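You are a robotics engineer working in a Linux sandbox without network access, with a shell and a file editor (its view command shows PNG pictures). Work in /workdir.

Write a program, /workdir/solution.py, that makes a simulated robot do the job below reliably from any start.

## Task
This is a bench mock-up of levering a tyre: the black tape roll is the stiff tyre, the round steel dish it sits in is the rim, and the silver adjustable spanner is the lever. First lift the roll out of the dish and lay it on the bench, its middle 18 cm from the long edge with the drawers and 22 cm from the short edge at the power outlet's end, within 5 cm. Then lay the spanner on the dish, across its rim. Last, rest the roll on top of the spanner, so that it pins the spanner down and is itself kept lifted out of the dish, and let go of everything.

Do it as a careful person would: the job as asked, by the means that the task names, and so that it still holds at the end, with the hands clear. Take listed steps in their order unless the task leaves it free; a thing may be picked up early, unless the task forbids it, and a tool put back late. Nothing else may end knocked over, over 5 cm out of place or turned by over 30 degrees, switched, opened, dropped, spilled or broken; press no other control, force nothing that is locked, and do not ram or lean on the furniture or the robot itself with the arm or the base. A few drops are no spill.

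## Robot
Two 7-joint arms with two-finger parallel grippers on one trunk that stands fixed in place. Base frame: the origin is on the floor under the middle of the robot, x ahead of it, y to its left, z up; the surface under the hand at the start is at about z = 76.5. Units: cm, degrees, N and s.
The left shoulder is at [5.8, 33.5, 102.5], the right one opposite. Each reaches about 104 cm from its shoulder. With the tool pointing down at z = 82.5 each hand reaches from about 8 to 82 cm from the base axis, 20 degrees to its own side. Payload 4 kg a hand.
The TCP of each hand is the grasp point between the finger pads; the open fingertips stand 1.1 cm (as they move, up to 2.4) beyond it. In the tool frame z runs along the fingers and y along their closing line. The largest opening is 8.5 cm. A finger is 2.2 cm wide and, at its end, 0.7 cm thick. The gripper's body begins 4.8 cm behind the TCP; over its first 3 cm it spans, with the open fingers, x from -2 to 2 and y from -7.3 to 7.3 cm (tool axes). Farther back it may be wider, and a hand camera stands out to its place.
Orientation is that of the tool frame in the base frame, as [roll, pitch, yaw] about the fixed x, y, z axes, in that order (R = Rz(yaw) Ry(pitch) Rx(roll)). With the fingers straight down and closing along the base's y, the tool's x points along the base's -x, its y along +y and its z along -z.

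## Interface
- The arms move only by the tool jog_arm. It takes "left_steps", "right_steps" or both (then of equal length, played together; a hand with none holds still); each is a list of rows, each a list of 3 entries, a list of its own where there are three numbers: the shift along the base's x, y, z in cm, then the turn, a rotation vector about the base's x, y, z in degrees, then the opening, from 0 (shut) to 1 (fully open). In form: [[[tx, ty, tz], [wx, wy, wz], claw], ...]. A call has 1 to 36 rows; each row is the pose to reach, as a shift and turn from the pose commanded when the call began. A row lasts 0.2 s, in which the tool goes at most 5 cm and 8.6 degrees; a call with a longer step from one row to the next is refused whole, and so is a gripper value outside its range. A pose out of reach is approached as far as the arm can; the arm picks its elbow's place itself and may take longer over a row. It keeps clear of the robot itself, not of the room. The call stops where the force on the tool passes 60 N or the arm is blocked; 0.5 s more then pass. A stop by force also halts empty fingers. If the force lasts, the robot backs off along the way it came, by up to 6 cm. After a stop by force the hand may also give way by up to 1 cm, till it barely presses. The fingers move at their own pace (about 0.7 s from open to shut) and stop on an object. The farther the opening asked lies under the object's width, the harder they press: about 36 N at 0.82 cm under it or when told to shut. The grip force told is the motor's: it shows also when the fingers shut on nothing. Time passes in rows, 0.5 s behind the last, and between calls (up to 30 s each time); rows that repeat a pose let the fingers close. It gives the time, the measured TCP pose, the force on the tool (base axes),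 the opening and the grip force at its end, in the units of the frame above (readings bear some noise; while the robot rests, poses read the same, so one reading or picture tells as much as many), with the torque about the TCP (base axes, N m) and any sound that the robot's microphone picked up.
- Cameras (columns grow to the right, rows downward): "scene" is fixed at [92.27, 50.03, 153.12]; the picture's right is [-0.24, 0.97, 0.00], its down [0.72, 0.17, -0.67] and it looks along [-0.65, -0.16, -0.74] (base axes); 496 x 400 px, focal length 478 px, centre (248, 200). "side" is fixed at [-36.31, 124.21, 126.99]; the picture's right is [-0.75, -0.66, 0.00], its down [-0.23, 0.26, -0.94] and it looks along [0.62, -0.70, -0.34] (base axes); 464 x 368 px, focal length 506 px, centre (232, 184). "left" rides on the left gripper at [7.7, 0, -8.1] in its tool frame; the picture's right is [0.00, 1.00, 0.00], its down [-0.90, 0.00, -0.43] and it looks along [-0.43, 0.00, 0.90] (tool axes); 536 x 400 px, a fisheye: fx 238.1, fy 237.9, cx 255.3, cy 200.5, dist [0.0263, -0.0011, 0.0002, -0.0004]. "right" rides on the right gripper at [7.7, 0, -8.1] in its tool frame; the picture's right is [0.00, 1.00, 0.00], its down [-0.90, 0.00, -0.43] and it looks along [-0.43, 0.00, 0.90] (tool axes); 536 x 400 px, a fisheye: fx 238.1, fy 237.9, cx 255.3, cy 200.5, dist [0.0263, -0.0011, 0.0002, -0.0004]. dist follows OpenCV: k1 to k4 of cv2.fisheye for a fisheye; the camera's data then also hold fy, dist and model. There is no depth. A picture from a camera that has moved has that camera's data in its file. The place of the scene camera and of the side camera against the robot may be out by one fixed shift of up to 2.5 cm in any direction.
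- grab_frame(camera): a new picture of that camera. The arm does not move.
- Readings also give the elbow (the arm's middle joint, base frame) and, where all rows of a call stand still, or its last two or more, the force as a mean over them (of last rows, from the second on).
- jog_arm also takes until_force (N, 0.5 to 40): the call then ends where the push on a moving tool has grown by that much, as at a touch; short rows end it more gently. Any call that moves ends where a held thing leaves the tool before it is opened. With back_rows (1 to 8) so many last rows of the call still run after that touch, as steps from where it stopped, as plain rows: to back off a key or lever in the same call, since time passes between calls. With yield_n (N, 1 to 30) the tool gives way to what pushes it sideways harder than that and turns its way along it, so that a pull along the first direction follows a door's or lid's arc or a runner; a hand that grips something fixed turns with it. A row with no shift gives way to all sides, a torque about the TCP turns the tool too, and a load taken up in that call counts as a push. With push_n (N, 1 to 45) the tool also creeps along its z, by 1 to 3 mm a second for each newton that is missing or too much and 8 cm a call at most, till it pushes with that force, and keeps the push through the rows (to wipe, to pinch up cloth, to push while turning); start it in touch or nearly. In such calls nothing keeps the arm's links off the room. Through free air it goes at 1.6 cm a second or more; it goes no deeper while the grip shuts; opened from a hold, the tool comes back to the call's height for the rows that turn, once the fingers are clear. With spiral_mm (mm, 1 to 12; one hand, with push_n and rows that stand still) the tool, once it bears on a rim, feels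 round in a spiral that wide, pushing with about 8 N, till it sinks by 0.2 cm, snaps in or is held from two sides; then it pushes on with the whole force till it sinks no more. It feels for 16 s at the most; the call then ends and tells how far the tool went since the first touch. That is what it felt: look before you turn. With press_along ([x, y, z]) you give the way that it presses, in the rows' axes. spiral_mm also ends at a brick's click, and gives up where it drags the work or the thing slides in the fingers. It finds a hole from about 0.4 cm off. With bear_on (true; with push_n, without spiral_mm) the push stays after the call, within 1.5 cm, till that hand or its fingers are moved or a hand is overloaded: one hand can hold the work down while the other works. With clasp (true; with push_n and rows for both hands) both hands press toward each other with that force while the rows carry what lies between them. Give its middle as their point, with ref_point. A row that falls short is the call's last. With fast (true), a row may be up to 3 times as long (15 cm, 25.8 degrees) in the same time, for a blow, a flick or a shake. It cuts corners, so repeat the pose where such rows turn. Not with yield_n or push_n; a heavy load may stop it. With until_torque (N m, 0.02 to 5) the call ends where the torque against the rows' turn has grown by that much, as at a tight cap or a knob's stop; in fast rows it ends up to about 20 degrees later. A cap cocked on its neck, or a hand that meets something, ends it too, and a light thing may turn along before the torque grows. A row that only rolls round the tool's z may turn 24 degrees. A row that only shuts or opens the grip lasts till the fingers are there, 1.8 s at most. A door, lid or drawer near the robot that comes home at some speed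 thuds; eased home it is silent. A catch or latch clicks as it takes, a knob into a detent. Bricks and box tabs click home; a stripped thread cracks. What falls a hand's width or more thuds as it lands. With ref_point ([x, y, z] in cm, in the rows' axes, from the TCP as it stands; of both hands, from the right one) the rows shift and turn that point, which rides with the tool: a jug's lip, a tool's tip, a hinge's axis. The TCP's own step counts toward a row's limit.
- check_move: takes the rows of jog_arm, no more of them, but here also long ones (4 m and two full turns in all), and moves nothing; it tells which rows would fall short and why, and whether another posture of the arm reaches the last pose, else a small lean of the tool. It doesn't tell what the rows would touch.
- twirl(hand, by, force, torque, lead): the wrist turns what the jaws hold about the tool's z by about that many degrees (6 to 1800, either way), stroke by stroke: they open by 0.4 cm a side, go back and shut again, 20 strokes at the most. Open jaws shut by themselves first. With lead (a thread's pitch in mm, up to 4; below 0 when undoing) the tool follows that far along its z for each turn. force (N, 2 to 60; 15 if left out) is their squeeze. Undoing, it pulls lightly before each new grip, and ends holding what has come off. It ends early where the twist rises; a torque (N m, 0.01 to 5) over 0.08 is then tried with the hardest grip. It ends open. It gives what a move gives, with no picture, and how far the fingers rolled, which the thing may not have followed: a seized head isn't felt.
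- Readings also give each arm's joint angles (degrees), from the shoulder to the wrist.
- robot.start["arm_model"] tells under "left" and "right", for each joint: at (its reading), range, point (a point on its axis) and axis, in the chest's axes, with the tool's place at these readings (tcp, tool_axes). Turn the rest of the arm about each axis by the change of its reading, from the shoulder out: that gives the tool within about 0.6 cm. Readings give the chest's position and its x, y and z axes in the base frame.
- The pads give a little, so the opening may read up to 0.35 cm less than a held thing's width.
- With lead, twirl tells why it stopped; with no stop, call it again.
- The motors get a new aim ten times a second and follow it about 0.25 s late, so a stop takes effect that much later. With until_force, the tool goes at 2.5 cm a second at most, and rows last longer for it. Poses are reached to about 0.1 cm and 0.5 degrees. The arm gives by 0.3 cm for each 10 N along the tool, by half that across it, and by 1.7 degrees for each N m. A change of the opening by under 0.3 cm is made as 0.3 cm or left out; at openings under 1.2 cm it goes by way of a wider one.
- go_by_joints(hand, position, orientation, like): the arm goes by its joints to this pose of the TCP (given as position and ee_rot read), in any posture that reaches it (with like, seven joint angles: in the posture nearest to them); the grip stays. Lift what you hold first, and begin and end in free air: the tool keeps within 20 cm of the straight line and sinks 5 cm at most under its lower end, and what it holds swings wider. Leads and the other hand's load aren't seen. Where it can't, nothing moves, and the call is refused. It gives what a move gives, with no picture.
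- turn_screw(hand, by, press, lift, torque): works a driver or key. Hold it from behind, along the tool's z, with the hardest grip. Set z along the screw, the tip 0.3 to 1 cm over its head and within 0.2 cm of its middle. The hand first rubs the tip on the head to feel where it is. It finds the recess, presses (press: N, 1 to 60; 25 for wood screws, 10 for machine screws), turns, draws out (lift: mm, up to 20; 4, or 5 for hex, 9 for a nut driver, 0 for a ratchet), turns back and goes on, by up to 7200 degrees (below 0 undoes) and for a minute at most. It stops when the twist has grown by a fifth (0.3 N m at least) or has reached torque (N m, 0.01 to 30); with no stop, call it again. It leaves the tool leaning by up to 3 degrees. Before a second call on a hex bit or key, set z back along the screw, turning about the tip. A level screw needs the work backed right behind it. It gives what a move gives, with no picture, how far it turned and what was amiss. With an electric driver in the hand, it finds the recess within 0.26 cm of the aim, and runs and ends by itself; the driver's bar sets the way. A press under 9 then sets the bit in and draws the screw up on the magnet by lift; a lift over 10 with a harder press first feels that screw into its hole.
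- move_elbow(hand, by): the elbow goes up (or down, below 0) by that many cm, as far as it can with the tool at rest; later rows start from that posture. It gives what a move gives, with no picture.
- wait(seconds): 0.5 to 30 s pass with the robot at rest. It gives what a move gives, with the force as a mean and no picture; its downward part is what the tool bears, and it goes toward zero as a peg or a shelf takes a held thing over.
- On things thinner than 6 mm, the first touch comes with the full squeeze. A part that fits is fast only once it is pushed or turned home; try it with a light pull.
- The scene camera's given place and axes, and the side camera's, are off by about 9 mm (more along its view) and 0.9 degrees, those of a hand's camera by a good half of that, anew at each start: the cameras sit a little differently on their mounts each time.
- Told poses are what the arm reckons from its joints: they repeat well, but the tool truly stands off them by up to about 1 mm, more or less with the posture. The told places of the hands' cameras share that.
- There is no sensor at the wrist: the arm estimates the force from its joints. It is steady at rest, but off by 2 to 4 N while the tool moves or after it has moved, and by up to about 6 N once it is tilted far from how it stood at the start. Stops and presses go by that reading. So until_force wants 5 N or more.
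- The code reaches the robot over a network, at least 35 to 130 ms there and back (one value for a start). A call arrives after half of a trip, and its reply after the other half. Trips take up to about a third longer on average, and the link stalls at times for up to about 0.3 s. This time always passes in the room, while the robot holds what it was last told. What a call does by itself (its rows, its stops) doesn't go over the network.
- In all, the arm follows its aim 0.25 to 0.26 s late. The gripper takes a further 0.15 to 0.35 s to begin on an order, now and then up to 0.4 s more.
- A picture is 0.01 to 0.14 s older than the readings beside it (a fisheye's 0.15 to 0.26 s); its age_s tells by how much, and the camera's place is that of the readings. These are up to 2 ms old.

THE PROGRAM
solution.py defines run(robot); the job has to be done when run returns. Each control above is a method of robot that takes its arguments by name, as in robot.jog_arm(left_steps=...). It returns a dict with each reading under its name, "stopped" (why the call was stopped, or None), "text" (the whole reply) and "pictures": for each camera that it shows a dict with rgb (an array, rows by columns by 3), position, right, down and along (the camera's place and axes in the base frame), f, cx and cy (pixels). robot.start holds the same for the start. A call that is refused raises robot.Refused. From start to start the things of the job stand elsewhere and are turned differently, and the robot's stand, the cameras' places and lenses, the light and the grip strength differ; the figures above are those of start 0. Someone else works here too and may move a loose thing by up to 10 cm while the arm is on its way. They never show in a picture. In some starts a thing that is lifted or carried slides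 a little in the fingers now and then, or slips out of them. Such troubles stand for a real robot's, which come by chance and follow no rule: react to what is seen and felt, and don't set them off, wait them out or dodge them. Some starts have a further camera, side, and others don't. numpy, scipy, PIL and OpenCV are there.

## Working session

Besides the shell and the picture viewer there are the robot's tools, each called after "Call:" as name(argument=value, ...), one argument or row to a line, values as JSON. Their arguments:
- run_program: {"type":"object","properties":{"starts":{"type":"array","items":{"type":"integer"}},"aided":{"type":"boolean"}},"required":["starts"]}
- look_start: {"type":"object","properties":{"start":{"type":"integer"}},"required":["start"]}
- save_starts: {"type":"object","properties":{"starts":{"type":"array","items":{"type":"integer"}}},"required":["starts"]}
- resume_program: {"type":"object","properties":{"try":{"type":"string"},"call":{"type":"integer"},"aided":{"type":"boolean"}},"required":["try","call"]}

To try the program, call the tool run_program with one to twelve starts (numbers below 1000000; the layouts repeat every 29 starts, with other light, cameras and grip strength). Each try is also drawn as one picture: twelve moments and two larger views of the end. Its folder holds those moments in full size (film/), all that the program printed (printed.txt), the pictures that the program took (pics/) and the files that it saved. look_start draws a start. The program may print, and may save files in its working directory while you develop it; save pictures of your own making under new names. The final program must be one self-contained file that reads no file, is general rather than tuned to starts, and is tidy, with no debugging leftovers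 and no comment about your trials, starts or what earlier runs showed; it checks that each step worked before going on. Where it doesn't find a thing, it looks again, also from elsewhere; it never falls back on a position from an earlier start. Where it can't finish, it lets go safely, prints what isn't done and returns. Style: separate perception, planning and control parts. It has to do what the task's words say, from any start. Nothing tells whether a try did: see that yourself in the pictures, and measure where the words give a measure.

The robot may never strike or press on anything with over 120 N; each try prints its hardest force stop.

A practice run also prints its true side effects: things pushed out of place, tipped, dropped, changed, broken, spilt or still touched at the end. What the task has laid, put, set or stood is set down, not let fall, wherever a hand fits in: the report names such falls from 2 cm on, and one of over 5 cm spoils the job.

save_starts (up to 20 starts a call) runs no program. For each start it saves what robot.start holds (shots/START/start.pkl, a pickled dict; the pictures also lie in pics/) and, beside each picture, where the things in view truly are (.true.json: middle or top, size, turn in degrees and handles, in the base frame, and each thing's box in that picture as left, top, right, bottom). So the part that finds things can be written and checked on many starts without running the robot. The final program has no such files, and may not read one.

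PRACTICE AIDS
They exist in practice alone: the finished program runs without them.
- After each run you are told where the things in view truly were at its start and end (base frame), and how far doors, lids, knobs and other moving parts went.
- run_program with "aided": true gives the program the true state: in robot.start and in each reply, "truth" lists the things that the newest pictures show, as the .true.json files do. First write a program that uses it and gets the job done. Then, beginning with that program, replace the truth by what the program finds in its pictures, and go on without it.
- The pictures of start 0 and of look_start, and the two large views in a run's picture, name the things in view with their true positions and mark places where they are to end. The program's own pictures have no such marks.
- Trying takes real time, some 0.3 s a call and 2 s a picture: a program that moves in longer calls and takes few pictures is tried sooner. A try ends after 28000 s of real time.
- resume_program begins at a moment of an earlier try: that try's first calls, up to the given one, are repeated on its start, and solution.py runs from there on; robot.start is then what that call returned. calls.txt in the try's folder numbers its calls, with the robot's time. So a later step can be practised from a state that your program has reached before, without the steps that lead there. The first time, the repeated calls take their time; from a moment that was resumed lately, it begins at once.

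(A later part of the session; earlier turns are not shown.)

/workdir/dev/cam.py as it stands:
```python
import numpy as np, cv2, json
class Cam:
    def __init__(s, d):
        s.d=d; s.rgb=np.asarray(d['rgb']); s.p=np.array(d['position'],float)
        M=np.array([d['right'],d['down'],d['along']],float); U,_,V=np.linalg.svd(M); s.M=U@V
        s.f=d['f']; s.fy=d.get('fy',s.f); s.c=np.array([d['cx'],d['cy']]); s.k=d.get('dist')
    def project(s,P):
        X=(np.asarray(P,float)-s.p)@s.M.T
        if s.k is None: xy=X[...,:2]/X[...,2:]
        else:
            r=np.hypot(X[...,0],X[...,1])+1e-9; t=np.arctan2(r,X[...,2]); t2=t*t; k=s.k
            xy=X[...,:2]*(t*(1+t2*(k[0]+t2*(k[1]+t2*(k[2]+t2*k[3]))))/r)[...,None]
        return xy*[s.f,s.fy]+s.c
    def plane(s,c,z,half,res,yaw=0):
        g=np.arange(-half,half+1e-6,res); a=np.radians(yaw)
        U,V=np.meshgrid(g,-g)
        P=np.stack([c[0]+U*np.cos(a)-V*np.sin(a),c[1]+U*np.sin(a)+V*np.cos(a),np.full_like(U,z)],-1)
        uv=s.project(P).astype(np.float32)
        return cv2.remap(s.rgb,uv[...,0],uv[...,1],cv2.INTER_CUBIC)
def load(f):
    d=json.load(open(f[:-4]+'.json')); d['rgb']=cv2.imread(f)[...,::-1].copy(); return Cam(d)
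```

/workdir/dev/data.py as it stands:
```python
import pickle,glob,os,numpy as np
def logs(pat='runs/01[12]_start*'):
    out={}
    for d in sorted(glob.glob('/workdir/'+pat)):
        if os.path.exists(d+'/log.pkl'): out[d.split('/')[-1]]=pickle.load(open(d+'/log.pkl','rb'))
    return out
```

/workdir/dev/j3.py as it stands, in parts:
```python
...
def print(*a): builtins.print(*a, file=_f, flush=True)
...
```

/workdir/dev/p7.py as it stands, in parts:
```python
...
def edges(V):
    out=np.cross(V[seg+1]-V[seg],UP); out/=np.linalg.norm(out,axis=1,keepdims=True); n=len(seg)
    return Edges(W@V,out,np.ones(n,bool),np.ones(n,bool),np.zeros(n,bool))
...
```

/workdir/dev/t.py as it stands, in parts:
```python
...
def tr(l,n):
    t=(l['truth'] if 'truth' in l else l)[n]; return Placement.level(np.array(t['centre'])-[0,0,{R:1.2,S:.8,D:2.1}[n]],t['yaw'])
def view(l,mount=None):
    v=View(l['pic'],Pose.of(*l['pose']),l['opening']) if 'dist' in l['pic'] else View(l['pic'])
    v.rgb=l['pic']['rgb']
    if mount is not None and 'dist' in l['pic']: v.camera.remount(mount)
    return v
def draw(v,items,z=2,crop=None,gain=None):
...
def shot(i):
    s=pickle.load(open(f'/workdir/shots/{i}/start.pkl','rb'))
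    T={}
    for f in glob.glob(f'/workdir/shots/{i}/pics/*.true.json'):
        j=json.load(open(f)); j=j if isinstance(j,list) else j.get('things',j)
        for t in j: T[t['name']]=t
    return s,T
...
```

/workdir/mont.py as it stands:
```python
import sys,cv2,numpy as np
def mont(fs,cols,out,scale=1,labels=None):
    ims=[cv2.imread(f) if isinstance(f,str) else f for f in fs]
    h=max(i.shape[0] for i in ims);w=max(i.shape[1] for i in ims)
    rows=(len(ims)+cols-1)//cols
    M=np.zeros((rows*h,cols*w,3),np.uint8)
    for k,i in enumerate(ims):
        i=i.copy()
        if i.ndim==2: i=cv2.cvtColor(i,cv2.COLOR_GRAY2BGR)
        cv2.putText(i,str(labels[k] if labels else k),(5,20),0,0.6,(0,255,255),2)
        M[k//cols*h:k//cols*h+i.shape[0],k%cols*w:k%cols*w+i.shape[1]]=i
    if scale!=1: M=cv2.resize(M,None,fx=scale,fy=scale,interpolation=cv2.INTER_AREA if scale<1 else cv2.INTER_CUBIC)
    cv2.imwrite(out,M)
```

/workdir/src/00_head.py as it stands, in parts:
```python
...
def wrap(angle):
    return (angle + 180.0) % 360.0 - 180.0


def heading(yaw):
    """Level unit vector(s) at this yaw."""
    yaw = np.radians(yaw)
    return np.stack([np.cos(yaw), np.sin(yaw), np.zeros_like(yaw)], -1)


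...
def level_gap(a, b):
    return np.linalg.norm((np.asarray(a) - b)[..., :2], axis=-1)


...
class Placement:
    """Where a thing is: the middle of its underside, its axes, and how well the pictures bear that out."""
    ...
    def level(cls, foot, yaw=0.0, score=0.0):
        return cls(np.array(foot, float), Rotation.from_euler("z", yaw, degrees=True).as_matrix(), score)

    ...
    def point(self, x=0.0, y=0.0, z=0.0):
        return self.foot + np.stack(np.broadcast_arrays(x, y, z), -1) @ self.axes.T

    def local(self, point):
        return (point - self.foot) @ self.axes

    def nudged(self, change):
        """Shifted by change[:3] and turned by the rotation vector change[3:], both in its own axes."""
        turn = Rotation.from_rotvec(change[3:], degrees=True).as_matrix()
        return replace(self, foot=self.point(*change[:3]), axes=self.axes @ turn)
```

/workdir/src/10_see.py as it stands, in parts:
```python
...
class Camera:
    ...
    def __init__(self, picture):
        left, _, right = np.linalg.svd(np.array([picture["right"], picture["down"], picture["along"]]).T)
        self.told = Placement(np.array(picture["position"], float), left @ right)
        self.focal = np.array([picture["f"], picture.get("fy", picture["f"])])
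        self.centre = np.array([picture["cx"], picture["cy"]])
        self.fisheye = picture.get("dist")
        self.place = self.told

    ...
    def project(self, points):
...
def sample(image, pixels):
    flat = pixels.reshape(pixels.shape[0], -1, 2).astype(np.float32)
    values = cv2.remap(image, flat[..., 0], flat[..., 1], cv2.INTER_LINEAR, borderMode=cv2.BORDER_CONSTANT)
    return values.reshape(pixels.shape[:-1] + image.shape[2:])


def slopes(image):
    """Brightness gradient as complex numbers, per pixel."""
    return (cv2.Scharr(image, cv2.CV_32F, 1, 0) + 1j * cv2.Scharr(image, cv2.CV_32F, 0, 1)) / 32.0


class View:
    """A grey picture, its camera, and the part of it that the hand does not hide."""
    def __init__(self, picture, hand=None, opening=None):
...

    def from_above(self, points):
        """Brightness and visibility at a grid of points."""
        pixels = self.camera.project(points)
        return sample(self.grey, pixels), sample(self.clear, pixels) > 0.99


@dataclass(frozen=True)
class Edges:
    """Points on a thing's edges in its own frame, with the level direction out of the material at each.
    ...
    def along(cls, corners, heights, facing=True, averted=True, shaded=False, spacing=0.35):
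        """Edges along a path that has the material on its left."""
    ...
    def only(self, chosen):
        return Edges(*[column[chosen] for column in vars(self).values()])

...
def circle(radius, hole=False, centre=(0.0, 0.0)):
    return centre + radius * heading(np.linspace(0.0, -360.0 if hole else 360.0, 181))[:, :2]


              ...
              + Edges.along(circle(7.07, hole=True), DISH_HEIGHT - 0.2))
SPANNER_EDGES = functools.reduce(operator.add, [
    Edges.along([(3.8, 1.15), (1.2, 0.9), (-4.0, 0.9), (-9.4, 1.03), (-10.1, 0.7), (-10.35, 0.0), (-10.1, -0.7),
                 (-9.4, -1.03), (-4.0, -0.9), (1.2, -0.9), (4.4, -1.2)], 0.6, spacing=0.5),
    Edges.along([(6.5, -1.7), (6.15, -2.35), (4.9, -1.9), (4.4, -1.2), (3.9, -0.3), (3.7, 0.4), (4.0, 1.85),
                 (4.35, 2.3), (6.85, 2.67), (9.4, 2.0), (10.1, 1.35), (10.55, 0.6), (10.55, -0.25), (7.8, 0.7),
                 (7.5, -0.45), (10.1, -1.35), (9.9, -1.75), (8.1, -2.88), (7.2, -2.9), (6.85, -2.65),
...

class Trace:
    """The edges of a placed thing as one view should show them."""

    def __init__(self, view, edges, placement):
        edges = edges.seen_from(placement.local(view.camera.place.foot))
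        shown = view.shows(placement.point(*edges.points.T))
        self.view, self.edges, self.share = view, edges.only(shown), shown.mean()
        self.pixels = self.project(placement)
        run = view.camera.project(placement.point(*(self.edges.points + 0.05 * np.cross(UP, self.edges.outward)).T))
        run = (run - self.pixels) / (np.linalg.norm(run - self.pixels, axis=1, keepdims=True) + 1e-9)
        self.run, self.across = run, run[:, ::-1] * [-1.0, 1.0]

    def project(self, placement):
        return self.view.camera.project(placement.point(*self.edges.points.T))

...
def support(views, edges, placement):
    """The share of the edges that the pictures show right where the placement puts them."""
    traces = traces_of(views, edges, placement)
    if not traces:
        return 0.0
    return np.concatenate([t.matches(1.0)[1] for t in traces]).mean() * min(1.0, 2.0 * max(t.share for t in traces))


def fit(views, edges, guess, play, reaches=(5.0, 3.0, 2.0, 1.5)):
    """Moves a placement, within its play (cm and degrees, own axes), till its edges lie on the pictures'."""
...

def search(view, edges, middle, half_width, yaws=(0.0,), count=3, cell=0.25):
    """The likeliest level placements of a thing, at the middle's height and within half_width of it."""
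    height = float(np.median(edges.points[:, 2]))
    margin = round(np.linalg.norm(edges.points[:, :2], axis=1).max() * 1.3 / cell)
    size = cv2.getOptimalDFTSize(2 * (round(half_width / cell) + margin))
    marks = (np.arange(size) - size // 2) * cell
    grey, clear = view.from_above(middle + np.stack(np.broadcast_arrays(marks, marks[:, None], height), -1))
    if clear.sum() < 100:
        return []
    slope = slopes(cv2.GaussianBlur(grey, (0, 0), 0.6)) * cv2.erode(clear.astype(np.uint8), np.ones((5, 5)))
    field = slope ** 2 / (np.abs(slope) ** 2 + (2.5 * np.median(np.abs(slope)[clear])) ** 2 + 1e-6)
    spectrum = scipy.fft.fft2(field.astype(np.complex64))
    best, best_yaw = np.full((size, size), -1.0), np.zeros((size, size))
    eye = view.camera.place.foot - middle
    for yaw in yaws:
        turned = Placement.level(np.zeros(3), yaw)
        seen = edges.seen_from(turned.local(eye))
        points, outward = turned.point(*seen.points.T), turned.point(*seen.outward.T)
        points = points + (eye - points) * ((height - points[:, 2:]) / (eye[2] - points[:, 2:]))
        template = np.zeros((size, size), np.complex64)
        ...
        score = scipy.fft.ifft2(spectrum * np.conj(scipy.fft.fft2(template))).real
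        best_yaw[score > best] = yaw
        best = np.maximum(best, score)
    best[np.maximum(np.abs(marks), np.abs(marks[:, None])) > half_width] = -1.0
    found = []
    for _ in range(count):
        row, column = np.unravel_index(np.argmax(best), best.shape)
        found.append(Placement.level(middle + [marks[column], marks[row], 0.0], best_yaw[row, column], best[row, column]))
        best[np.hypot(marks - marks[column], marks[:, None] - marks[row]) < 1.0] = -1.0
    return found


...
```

```bash
cd /workdir && python3 - <<'E'
s=open('src/10_see.py').read()
i=s.index('SPANNER_EDGES = '); j=s.index('class Trace:')
s=s[:i]+'''SPANNER_EDGES = (
    Edges.along([(3.8, 1.15), (1.2, 0.85), (-4.0, 0.85), (-9.4, 0.95), (-10.1, 0.7), (-10.3, 0.0), (-10.1, -0.7),
                 (-9.4, -0.95), (-4.0, -0.85), (1.2, -0.85), (4.4, -1.2)], 0.6, spacing=0.45)
    + Edges.along([(6.45, -1.7), (6.1, -2.4), (4.9, -1.85), (4.45, -1.2), (3.9, -0.3), (3.6, 0.4), (4.05, 1.85),
                   (4.4, 2.3), (6.9, 2.7), (9.35, 2.05), (10.0, 1.25), (10.5, 0.55), (10.5, -0.25), (7.75, 0.75),
                   (7.35, -0.35), (10.05, -1.35), (9.8, -1.75), (8.05, -2.85), (7.2, -2.9), (6.75, -2.65),
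                   (6.95, -1.75)], 1.1, spacing=0.25)
    + Edges.along([(5.75, 1.3), (7.2, 0.8), (6.55, -1.1), (5.05, -0.6), (5.75, 1.3)], 1.25, spacing=0.2)
    + Edges.along(circle(0.57, hole=True, centre=(-9.27, 0.0)), 0.8, spacing=0.2))


'''+s[j:]
s=s.replace('''    def __init__(self, view, edges, placement):
''','''    def __init__(self, view, edges, placement):
''')
open('src/10_see.py','w').write(s)
E
sed -i '/^import functools$/d; /^import operator$/d' src/00_head.py
cd dev && cat > p8.py <<'E'
from t import *
ims=[];lab=[]
for i in range(40):
    s,T=shot(i); out=[]
    for cam in ['scene','side']:
        if cam not in s['pictures']: continue
        v=View(s['pictures'][cam]); t0=time.time()
        c=search(v,SPANNER_EDGES,tr(T,D).foot,50,np.arange(0,360,5),count=4)
        k=[j for j,x in enumerate(c) if level_gap(x.foot,tr(T,S).foot)<8]
        out.append(f"{cam} {k} {(c[0].foot-tr(T,S).foot)[:2]} {wrap(c[0].yaw-tr(T,S).yaw):.0f} {[round(float(x.score),2) for x in c]} {time.time()-t0:.1f}")
        if cam=='scene' and 0 not in k: v.rgb=s['pictures'][cam]['rgb']; ims.append(draw(v,[(SPANNER_EDGES,c[0]),(SPANNER_EDGES,tr(T,S))],1.2)); lab.append(i)
    print(i,*out)
if ims: mont(ims[:9],3,'../v/a.png',1,lab)
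E
python3 p8.py
```

```text
0 scene [0, 1, 2, 3] [-1.1 -1.9] 1 [0.55, 0.4, 0.38, 0.37] 0.3 side [0, 2] [ 1.9 -0.4] 1 [0.47, 0.39, 0.38, 0.37] 0.3
1 scene [0, 1, 3] [-0.6   0.45] -1 [0.51, 0.36, 0.31, 0.3] 0.3 side [] [ 6.9 -5.3] 4 [0.45, 0.36, 0.32, 0.31] 0.3
2 scene [0, 1, 2, 3] [-1.9   0.65] 1 [0.75, 0.48, 0.43, 0.37] 0.3 side [0, 1] [-2.65  4.4 ] -4 [0.41, 0.39, 0.35, 0.35] 0.3
3 scene [0, 1, 2, 3] [ 0.15 -1.4 ] -2 [0.6, 0.41, 0.34, 0.33] 0.3 side [0, 1] [-1.35  0.6 ] -2 [0.5, 0.38, 0.36, 0.36] 0.3
4 scene [0, 1, 2, 3] [ 1.05 -1.  ] -1 [0.68, 0.53, 0.52, 0.39] 0.3 side [0, 1] [-4.7  4.5] -6 [0.42, 0.42, 0.37, 0.37] 0.3
5 scene [0, 1, 2, 3] [0.05 1.65] -1 [0.64, 0.44, 0.43, 0.36] 0.3 side [0, 1, 2] [ 1.05 -0.35] -1 [0.63, 0.44, 0.41, 0.39] 0.3
6 scene [0, 1, 2, 3] [ 0.4 -0.5] 0 [0.67, 0.42, 0.38, 0.35] 0.3 side [0] [ 0.65 -4.  ] -5 [0.44, 0.36, 0.35, 0.35] 0.3
7 scene [0, 1, 2, 3] [-2.1 -1.7] 1 [0.54, 0.41, 0.38, 0.37] 0.3 side [0, 1, 3] [-0.85  2.8 ] -9 [0.44, 0.38, 0.36, 0.35] 0.3
8 scene [0, 1, 2, 3] [0.7  2.15] -1 [0.55, 0.41, 0.34, 0.33] 0.3 side [0, 1, 2, 3] [-1.55 -0.85] -1 [0.57, 0.44, 0.4, 0.37] 0.3
9 scene [0, 1] [-1.55  1.6 ] 4 [0.4, 0.38, 0.37, 0.36] 0.3 side [0, 1, 2, 3] [-0.8 -0.4] 4 [0.53, 0.5, 0.37, 0.35] 0.3
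10 scene [0, 1, 2, 3] [-0.2  -0.95] 3 [0.58, 0.4, 0.37, 0.32] 0.3 side [0, 2] [ 3.55 -2.45] 3 [0.48, 0.36, 0.35, 0.32] 0.3
11 scene [0, 1, 2, 3] [-0.2  1.4] -0 [0.59, 0.36, 0.33, 0.31] 0.3 side [0, 1, 2, 3] [-0.7  2.9] -0 [0.57, 0.52, 0.46, 0.41] 0.3
12 scene [0, 1, 2] [0.4  0.55] -3 [0.46, 0.35, 0.33, 0.31] 0.3 side [0, 1, 2, 3] [ 0.9 -0.7] 2 [0.59, 0.43, 0.38, 0.37] 0.3
13 scene [0, 1, 2, 3] [-3.25  0.5 ] -1 [0.67, 0.48, 0.42, 0.4] 0.3 side [0, 1, 2] [-2.25  2.5 ] -1 [0.48, 0.41, 0.39, 0.37] 0.3
14 scene [0, 1, 2, 3] [-1.    0.65] 0 [0.75, 0.52, 0.52, 0.37] 0.3 side [0, 1, 2, 3] [1.   6.15] 0 [0.54, 0.46, 0.38, 0.35] 0.3
15 scene [0, 1, 2, 3] [0.15 0.05] -2 [0.5, 0.37, 0.31, 0.3] 0.3 side [0, 1, 2] [-2.85  3.55] -2 [0.4, 0.36, 0.36, 0.35] 0.3
16 scene [0, 1, 2, 3] [2.55 4.9 ] 1 [0.45, 0.43, 0.34, 0.34] 0.3 side [0, 1, 2, 3] [ 0.8 -2.6] 1 [0.52, 0.49, 0.42, 0.38] 0.3
17 scene [0, 1, 2, 3] [1.15 2.1 ] -1 [0.6, 0.43, 0.42, 0.39] 0.3 side [0, 1, 2] [-0.85  3.6 ] 9 [0.43, 0.4, 0.4, 0.38] 0.3
18 scene [0, 1, 2, 3] [ 0.15 -1.6 ] -1 [0.56, 0.45, 0.42, 0.38] 0.3 side [0, 1, 2, 3] [-2.35  2.4 ] -1 [0.52, 0.49, 0.38, 0.38] 0.3
19 scene [0, 1, 2, 3] [ 0.25 -0.3 ] -1 [0.7, 0.48, 0.48, 0.43] 0.3 side [0, 1] [-2.25  2.95] -1 [0.37, 0.35, 0.34, 0.34] 0.3
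20 scene [0, 1, 2, 3] [-0.8  -0.35] 0 [0.65, 0.45, 0.45, 0.41] 0.3 side [0, 1, 2] [ 2.45 -0.85] -5 [0.52, 0.46, 0.46, 0.39] 0.3
21 scene [0, 1, 2, 3] [-0.35  0.5 ] -3 [0.69, 0.54, 0.45, 0.4] 0.3 side [0, 1, 2, 3] [-1.35 -3.25] -3 [0.47, 0.45, 0.38, 0.37] 0.3
22 scene [0, 1, 2, 3] [-0.1   0.65] -1 [0.62, 0.41, 0.4, 0.36] 0.3 side [0, 1, 2, 3] [0.15 0.15] -1 [0.6, 0.44, 0.42, 0.35] 0.3
23 scene [0, 1, 2, 3] [ 0.2 -0.5] 0 [0.63, 0.45, 0.4, 0.37] 0.3 side [1, 2] [ -6.3 -26. ] -180 [0.37, 0.37, 0.37, 0.35] 0.3
24 scene [0] [-3.4  0.5] 3 [0.43, 0.31, 0.3, 0.3] 0.3 side [0] [0.85 0.5 ] -2 [0.36, 0.35, 0.33, 0.33] 0.3
25 scene [0, 1, 2, 3] [-2.15 -0.8 ] 3 [0.64, 0.51, 0.48, 0.41] 0.3 side [0, 1, 2, 3] [ 1.35 -2.05] -2 [0.42, 0.36, 0.35, 0.35] 0.3
26 scene [0, 1, 2] [-0.35  0.  ] -1 [0.52, 0.43, 0.38, 0.33] 0.3 side [0, 2] [ 3.4  -1.75] 4 [0.36, 0.35, 0.34, 0.33] 0.3
27 scene [0, 1, 2, 3] [ 1.05 -1.15] 0 [0.66, 0.46, 0.46, 0.43] 0.3 side [0, 1, 3] [ 1.55 -1.4 ] -5 [0.44, 0.39, 0.35, 0.34] 0.3
28 scene [0, 1, 2, 3] [-1.55  1.2 ] 3 [0.47, 0.36, 0.34, 0.3] 0.3 side [] [ 27.45 -25.05] -77 [0.39, 0.37, 0.37, 0.35] 0.3
29 scene [0, 1] [-1.85  2.6 ] 1 [0.42, 0.38, 0.36, 0.35] 0.3 side [0] [ 0.65 -1.4 ] -4 [0.38, 0.37, 0.36, 0.35] 0.3
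30 scene [0, 1, 2, 3] [-0.35 -0.8 ] -1 [0.55, 0.34, 0.33, 0.32] 0.3 side [0, 1, 2] [-1.85  2.2 ] 9 [0.5, 0.5, 0.43, 0.41] 0.3
31 scene [0, 1, 2] [ 0.1 -3.1] 1 [0.6, 0.48, 0.46, 0.35] 0.3 side [0, 1] [-1.15  1.15] 1 [0.53, 0.38, 0.32, 0.32] 0.3
32 scene [0, 1, 2, 3] [-2.35 -1.65] 3 [0.57, 0.49, 0.38, 0.36] 0.3 side [0] [-1.85  2.35] -2 [0.39, 0.36, 0.36, 0.36] 0.3
33 scene [0, 1, 2, 3] [-3.2  1. ] -1 [0.6, 0.44, 0.41, 0.41] 0.3 side [0, 2, 3] [-0.45 -0.25] 4 [0.44, 0.37, 0.37, 0.35] 0.3
34 scene [0, 1, 2, 3] [-0.45 -0.35] -1 [0.59, 0.47, 0.41, 0.36] 0.3 side [] [22.8  0.9] -81 [0.38, 0.38, 0.36, 0.36] 0.3
35 scene [0, 1, 2, 3] [-2.35  0.  ] 0 [0.65, 0.5, 0.48, 0.42] 0.3 side [0, 1, 2] [ 0.4  -0.25] 0 [0.54, 0.47, 0.35, 0.34] 0.3
36 scene [0, 1, 2, 3] [-1.1   0.05] 1 [0.52, 0.36, 0.36, 0.35] 0.3 side [0, 1, 3] [ 0.9 -2.2] 1 [0.48, 0.44, 0.34, 0.34] 0.3
37 scene [0, 1, 2, 3] [-0.3 -0.6] -1 [0.67, 0.49, 0.42, 0.42] 0.3 side [0, 1, 2, 3] [ 0.45 -1.6 ] -1 [0.65, 0.46, 0.42, 0.39] 0.3
38 scene [0, 1, 2] [-2.05  2.6 ] 4 [0.51, 0.41, 0.36, 0.35] 0.3 side [0, 1, 2, 3] [ 0.45 -1.15] -1 [0.52, 0.45, 0.4, 0.36] 0.3
39 scene [0, 1, 2] [ 0.55 -0.6 ] 3 [0.59, 0.43, 0.42, 0.32] 0.3 side [0, 1, 3] [1.3 3.9] -2 [0.44, 0.33, 0.33, 0.32] 0.3
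```

```bash
cd /workdir && python3 - <<'E'
s=open('src/10_see.py').read()
s=s.replace('''    def from_above(self, points):
        """Brightness and visibility at a grid of points."""
        pixels = self.camera.project(points)
        return sample(self.grey, pixels), sample(self.clear, pixels) > 0.99
''','''    def edge_field(self, points, steepest=90.0):
        """Edges on a level grid of points, and where it is in sight.

        Each value's size (0 to 1) says how clear the edge is, its angle is twice that of the edge's normal.
        """
        pixels, eye = self.camera.project(points), self.camera.place.foot
        clear = sample(self.clear, pixels) > 0.99
        clear &= np.degrees(np.arctan2(level_gap(points, eye), eye[2] - points[..., 2])) < steepest
        clear = cv2.erode(clear.astype(np.uint8), np.ones((5, 5))) > 0
        slope = slopes(cv2.GaussianBlur(sample(self.grey, pixels), (0, 0), 0.6)) * clear
        faint = 2.5 * np.median(np.abs(slope)[clear]) if clear.any() else 0.0
        return slope ** 2 / (np.abs(slope) ** 2 + faint ** 2 + 1e-6), clear
''')
i=s.index("    grey, clear = view.from_above"); j=s.index("    spectrum = ")
s=s[:i]+"    field, _ = view.edge_field(Placement.level(middle).point(marks, marks[:, None], height))\n"+s[j:]
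s=s.replace("count=3, cell=0.25):","count=3, apart=1.0, cell=0.25):").replace("marks[row]) < 1.0]","marks[row]) < apart]")
s=s.replace('''

class Trace:''','''BENCH_EDGES = Edges.along([(-55.0, 0.0), (0.0, 0.0), (0.0, 45.0)], 0.0, spacing=0.6)


class Trace:''')
s+='''def bench_frame(views, spot):
    """A frame at a spot on the bench, x along the wood's grain, y away from the robot's side."""
    marks = np.arange(-25.0, 25.0, 0.2)
    points = Placement.level(spot).point(marks, marks[:, None])
    grain = sum(view.edge_field(points, steepest=45.0)[0][level_gap(points, spot) > 11.0].sum() for view in views)
    normal = np.degrees(np.angle(grain)) / 2
    return Placement.level(spot, normal + (-90.0 if heading(normal) @ spot > 0 else 90.0))


def bench_corner(views, frame):
    """The bench's near right corner: where the grain ends, made exact on the two edges."""
    along, back = np.arange(-10.0, 110.0, 0.25), np.arange(10.0, -60.0, -0.25)
    points = frame.point(along, back[:, None])
    fields, clears = zip(*[view.edge_field(points, steepest=52.0) for view in views])
    grain, seen = -np.sum(fields, axis=0).real, np.sum(clears, axis=0)
    beside = (np.abs(along - 18.0) < 7.0) & (np.abs(back[:, None]) < 7.0)
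    wood = grain - 0.45 * seen * grain[beside].sum() / max(seen[beside].sum(), 1)
    row, column = np.unravel_index(np.argmax(wood.cumsum(0).cumsum(1)), wood.shape)
    guess = replace(frame, foot=points[row, column]); global DBG; DBG=(guess,grain/np.maximum(seen,1),grain[beside].sum() / max(seen[beside].sum(), 1))
    return fit(views, BENCH_EDGES, guess, (1.0, 1.0, 0, 0, 0, 1.0), (8.0, 5.0, 3.0, 2.0))


'''
open('src/10_see.py','w').write(s)
E
cd dev && cat > p9.py <<'E'
from t import *
import t
M=pickle.load(open('mounts.pkl','rb')); LL=logs(); ims=[];lab=[];im2=[]
for n,L in LL.items():
    vs=[view(l,M[n]) for l in L[:6]]; D0=tr(L[0],D).foot; b=L[0]['truth'][B]; by=b['yaw']; u=heading(by+90); v=heading(by+180)
    true=Placement.level(np.array(b['top'])+5*u-48*v-18*u-22*v,by)
    t0=time.time(); fr=bench_frame(vs[:4],D0); c=bench_corner([vs[0]]+vs[4:],fr)
    ends=BENCH_EDGES.points[:,1]>0
    print(n,'yaw %.1f'%wrap(fr.yaw-by),true.local(t.DBG[0].foot),'%.2f'%t.DBG[2],true.local(c.foot),'%.1f %.2f'%(wrap(c.yaw-by),c.score),true.local(c.point(-22,18))-[-22,18,0],'%.2f %.2f'%(support(vs[4:],BENCH_EDGES.only(ends),c),support(vs[4:],BENCH_EDGES.only(~ends),c)),'%.1f'%(time.time()-t0))
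    ims.append(draw(vs[5],[(BENCH_EDGES,c)],.9)); lab.append(n[9:]); im2.append(np.clip(128+cv2.GaussianBlur(t.DBG[1],(0,0),2)*300,0,255).astype(np.uint8))
mont(ims,4,'../v/a.png',1,lab); mont(im2,4,'../v/b.png',1,lab)
E
python3 p9.py
```

```text
011_start3 yaw -1.1 [-0.89 -0.76  0.  ] 0.10 [ 0.05 -0.1   0.  ] -0.5 0.63 [0.19 0.08 0.  ] 0.68 0.62 0.1
012_start12 yaw -1.6 [-1.44 -5.85  0.  ] 0.10 [-0.08 -4.61  0.  ] -0.4 0.37 [ 0.04 -4.45  0.  ] 0.66 0.22 0.1
012_start17 yaw -1.2 [-1.17 -0.82  0.  ] 0.14 [-0.27  0.    0.  ] -0.5 0.72 [-0.12  0.18  0.  ] 0.81 0.72 0.1
012_start20 yaw -0.8 [-1.11 -6.33  0.  ] 0.13 [-0.14 -5.59  0.  ] -0.2 0.63 [-0.09 -5.53  0.  ] 0.64 0.85 0.1
012_start24 yaw -0.1 [34.98 -5.55  0.  ] 0.06 [36.49 -4.58  0.  ] 1.2 0.23 [36.12 -5.04  0.  ] 0.36 0.09 0.1
012_start37 yaw 0.2 [-0.73 -0.37  0.  ] 0.11 [-0.25  0.02  0.  ] -0.2 0.72 [-0.2   0.09  0.  ] 0.76 0.74 0.1
012_start43 yaw 0.5 [-0.88 -0.17  0.  ] 0.13 [-0.33 -0.09  0.  ] -0.4 0.68 [-0.19  0.08  0.  ] 0.73 0.62 0.1
012_start52 yaw -0.7 [-0.99 -0.72  0.  ] 0.09 [-0.07  0.09  0.  ] -0.1 0.66 [-0.04  0.12  0.  ] 0.67 0.66 0.1
012_start57 yaw -0.3 [-1.08 -0.4   0.  ] 0.12 [-0.26  0.03  0.  ] -0.2 0.68 [-0.21  0.08  0.  ] 0.75 0.64 0.1
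012_start7 yaw -1.4 [-1.09 -1.1   0.  ] 0.09 [ 0.03 -0.02  0.  ] -0.3 0.62 [0.13 0.1  0.  ] 0.66 0.68 0.1
012_start9 yaw -1.8 [-1.64 -7.38  0.  ] 0.13 [-0.27 -5.85  0.  ] -0.3 0.58 [-0.18 -5.74  0.  ] 0.60 0.87 0.1
```

View /workdir/v/b.png

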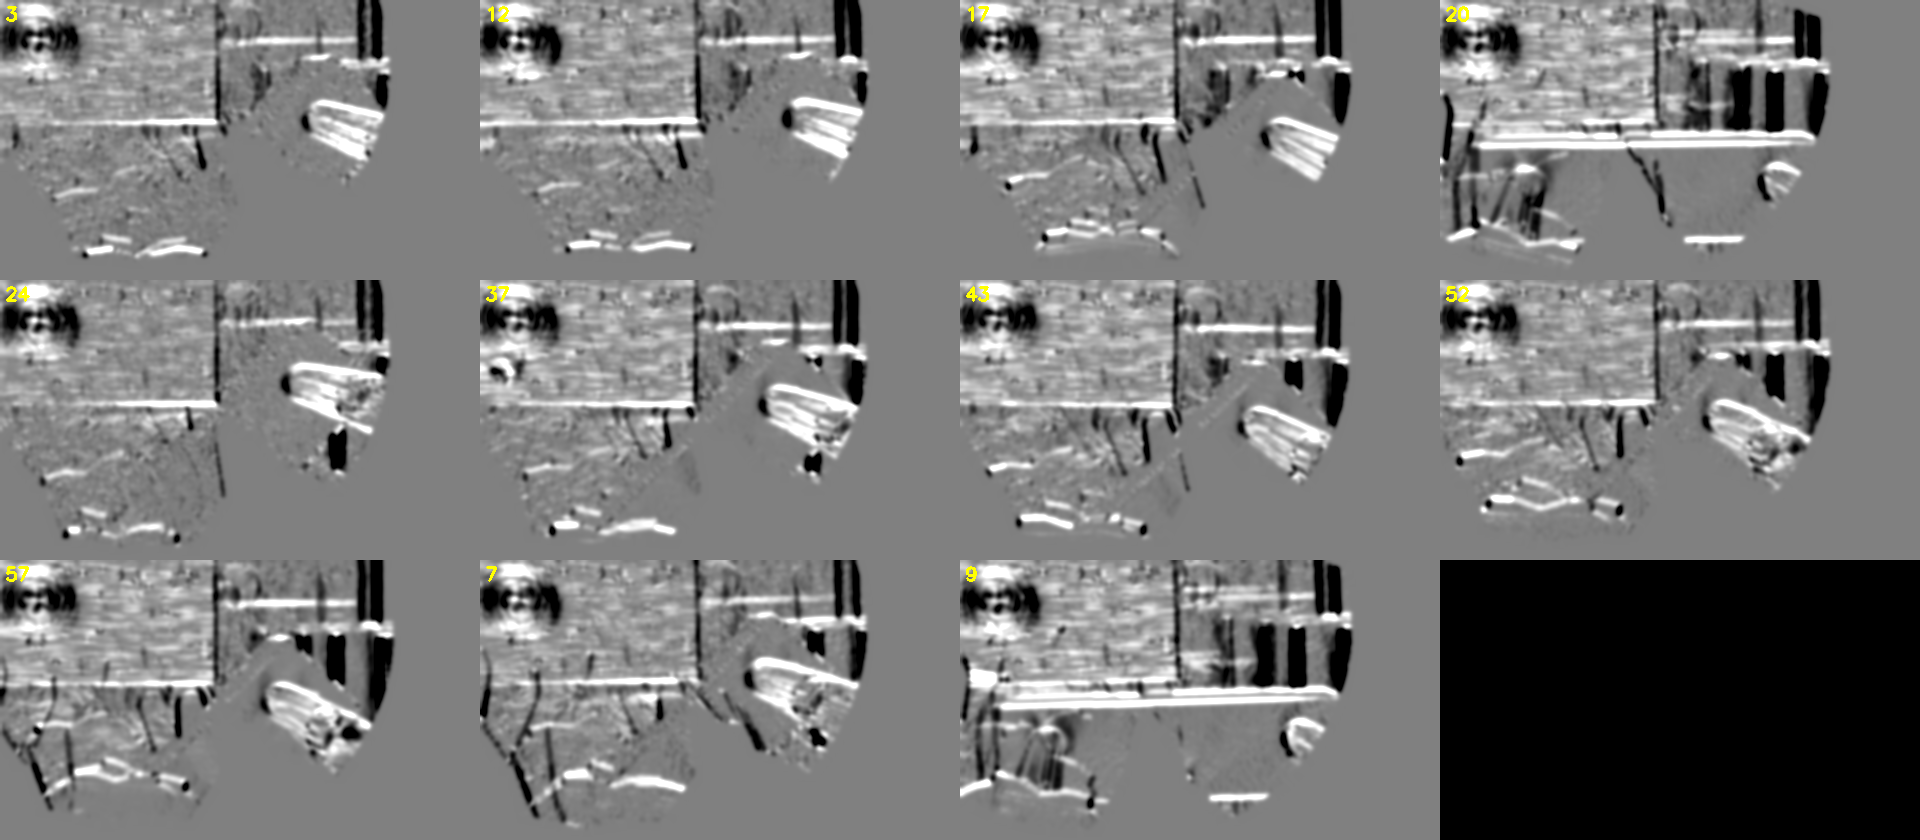

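```bash
cd /workdir && python3 - <<'E'
s=open('src/10_see.py').read()
i=s.index("    def edge_field("); j=s.index("@dataclass(frozen=True)\nclass Edges")
s=s[:i]+'''    def from_above(self, points, steepest=90.0):
        """The brightness gradient on a level grid of points, in units of its median, and where it is in sight."""
        pixels, eye = self.camera.project(points), self.camera.place.foot
        clear = sample(self.clear, pixels) > 0.99
        clear &= np.degrees(np.arctan2(level_gap(points, eye), eye[2] - points[..., 2])) < steepest
        clear = cv2.erode(clear.astype(np.uint8), np.ones((5, 5))) > 0
        slope = slopes(cv2.GaussianBlur(sample(self.grey, pixels), (0, 0), 0.6)) * clear
        return slope / (np.median(np.abs(slope)[clear]) + 1e-3 if clear.any() else 1.0), clear


def lines(slope, faint):
    """Size (0 to 1): how clear an edge is. Angle: twice that of its normal, so that its sign drops out."""
    return slope ** 2 / (np.abs(slope) ** 2 + faint ** 2)


'''+s[j:]
s=s.replace("    field, _ = view.edge_field(Placement.level(middle).point(marks, marks[:, None], height))\n","    field = lines(view.from_above(Placement.level(middle).point(marks, marks[:, None], height))[0], 2.5)\n")
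s=s[:s.index("def bench_frame")]+'''def grain_map(views, points):
    """Fine, faint lines on a grid of points in the bench's plane, summed over the views; and their count."""
    grain, seen = 0.0, 0.0
    for view in views:
        slope, clear = view.from_above(points, steepest=50.0)
        bold = cv2.dilate((np.abs(slope) > 5.0).astype(np.uint8), np.ones((9, 9))) > 0
        fine = slope - cv2.blur(slope.real, (9, 9)) - 1j * cv2.blur(slope.imag, (9, 9))
        grain, seen = grain + lines(fine, 1.0) * (clear & ~bold), seen + clear
    return grain, seen


def bench_frame(views, spot):
    """A frame at a spot on the bench, x along the wood's grain, y away from the robot's side."""
    marks = np.arange(-25.0, 25.0, 0.2)
    points = Placement.level(spot).point(marks, marks[:, None])
    normal = np.degrees(np.angle(grain_map(views, points)[0][level_gap(points, spot) > 11.0].sum())) / 2
    return Placement.level(spot, normal + (-90.0 if heading(normal) @ spot > 0 else 90.0))


def bench_corner(views, frame):
    """The bench's near right corner: where the grain ends, made exact on the two edges."""
    along, back = np.arange(-10.0, 110.0, 0.2), np.arange(10.0, -60.0, -0.2)
    points = frame.point(along, back[:, None])
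    grain, seen = grain_map(views, points)
    beside = (np.abs(along - 18.0) < 7.0) & (np.abs(back[:, None]) < 7.0)
    usual = -grain.real[beside].sum() / max(seen[beside].sum(), 1.0)
    wood = -grain.real - 0.45 * usual * seen
    row, column = np.unravel_index(np.argmax(wood.cumsum(0).cumsum(1)), wood.shape)
    guess = replace(frame, foot=points[row, column]).nudged([1.0, -1.0, 0, 0, 0, 0]); global DBG; DBG=(guess,-grain.real/np.maximum(seen,1),usual)
    return fit(views, BENCH_EDGES, guess, (1.0, 1.0, 0, 0, 0, 1.0), (8.0, 5.0, 3.0, 2.0))


'''
open('src/10_see.py','w').write(s)
E
cd dev; python3 p9.py
```

```text
011_start3 yaw -1.3 [-0.27 -1.71  0.  ] 0.23 [ 0.05 -0.1   0.  ] -0.5 0.64 [0.2  0.08 0.  ] 0.68 0.62 0.2
012_start12 yaw -1.3 [-0.48 -1.91  0.  ] 0.24 [-0.11 -0.21  0.  ] -0.6 0.64 [0.09 0.04 0.  ] 0.69 0.85 0.2
012_start17 yaw -1.0 [-0.55 -1.46  0.  ] 0.35 [-0.26 -0.    0.  ] -0.5 0.72 [-0.12  0.18  0.  ] 0.81 0.71 0.2
012_start20 yaw -0.6 [-0.42 -1.43  0.  ] 0.33 [-0.11 -1.52  0.  ] -0.1 0.42 [-0.07 -1.47  0.  ] 0.68 0.05 0.2
012_start24 yaw 0.1 [-0.15 -0.88  0.  ] 0.17 [0.03 0.16 0.  ] 0.0 0.58 [0.02 0.14 0.  ] 0.63 0.75 0.2
012_start37 yaw -0.4 [-0.4  -0.13  0.  ] 0.33 [-0.25  0.02  0.  ] -0.2 0.72 [-0.2   0.09  0.  ] 0.76 0.75 0.2
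012_start43 yaw -1.3 [-0.75 -1.41  0.  ] 0.34 [-0.33 -0.1   0.  ] -0.5 0.68 [-0.19  0.08  0.  ] 0.73 0.62 0.2
012_start52 yaw -0.3 [-0.29  0.22  0.  ] 0.25 [-0.07  0.09  0.  ] -0.1 0.66 [-0.04  0.12  0.  ] 0.67 0.67 0.2
012_start57 yaw -0.6 [-0.38  0.03  0.  ] 0.33 [-0.26  0.03  0.  ] -0.2 0.68 [-0.21  0.08  0.  ] 0.75 0.64 0.2
012_start7 yaw -0.6 [-0.28  0.5   0.  ] 0.22 [ 0.03 -0.02  0.  ] -0.3 0.61 [0.13 0.1  0.  ] 0.66 0.68 0.2
012_start9 yaw -0.5 [-0.37  0.04  0.  ] 0.31 [-0.19 -0.22  0.  ] -0.1 0.67 [-0.15 -0.17  0.  ] 0.69 0.77 0.2
```

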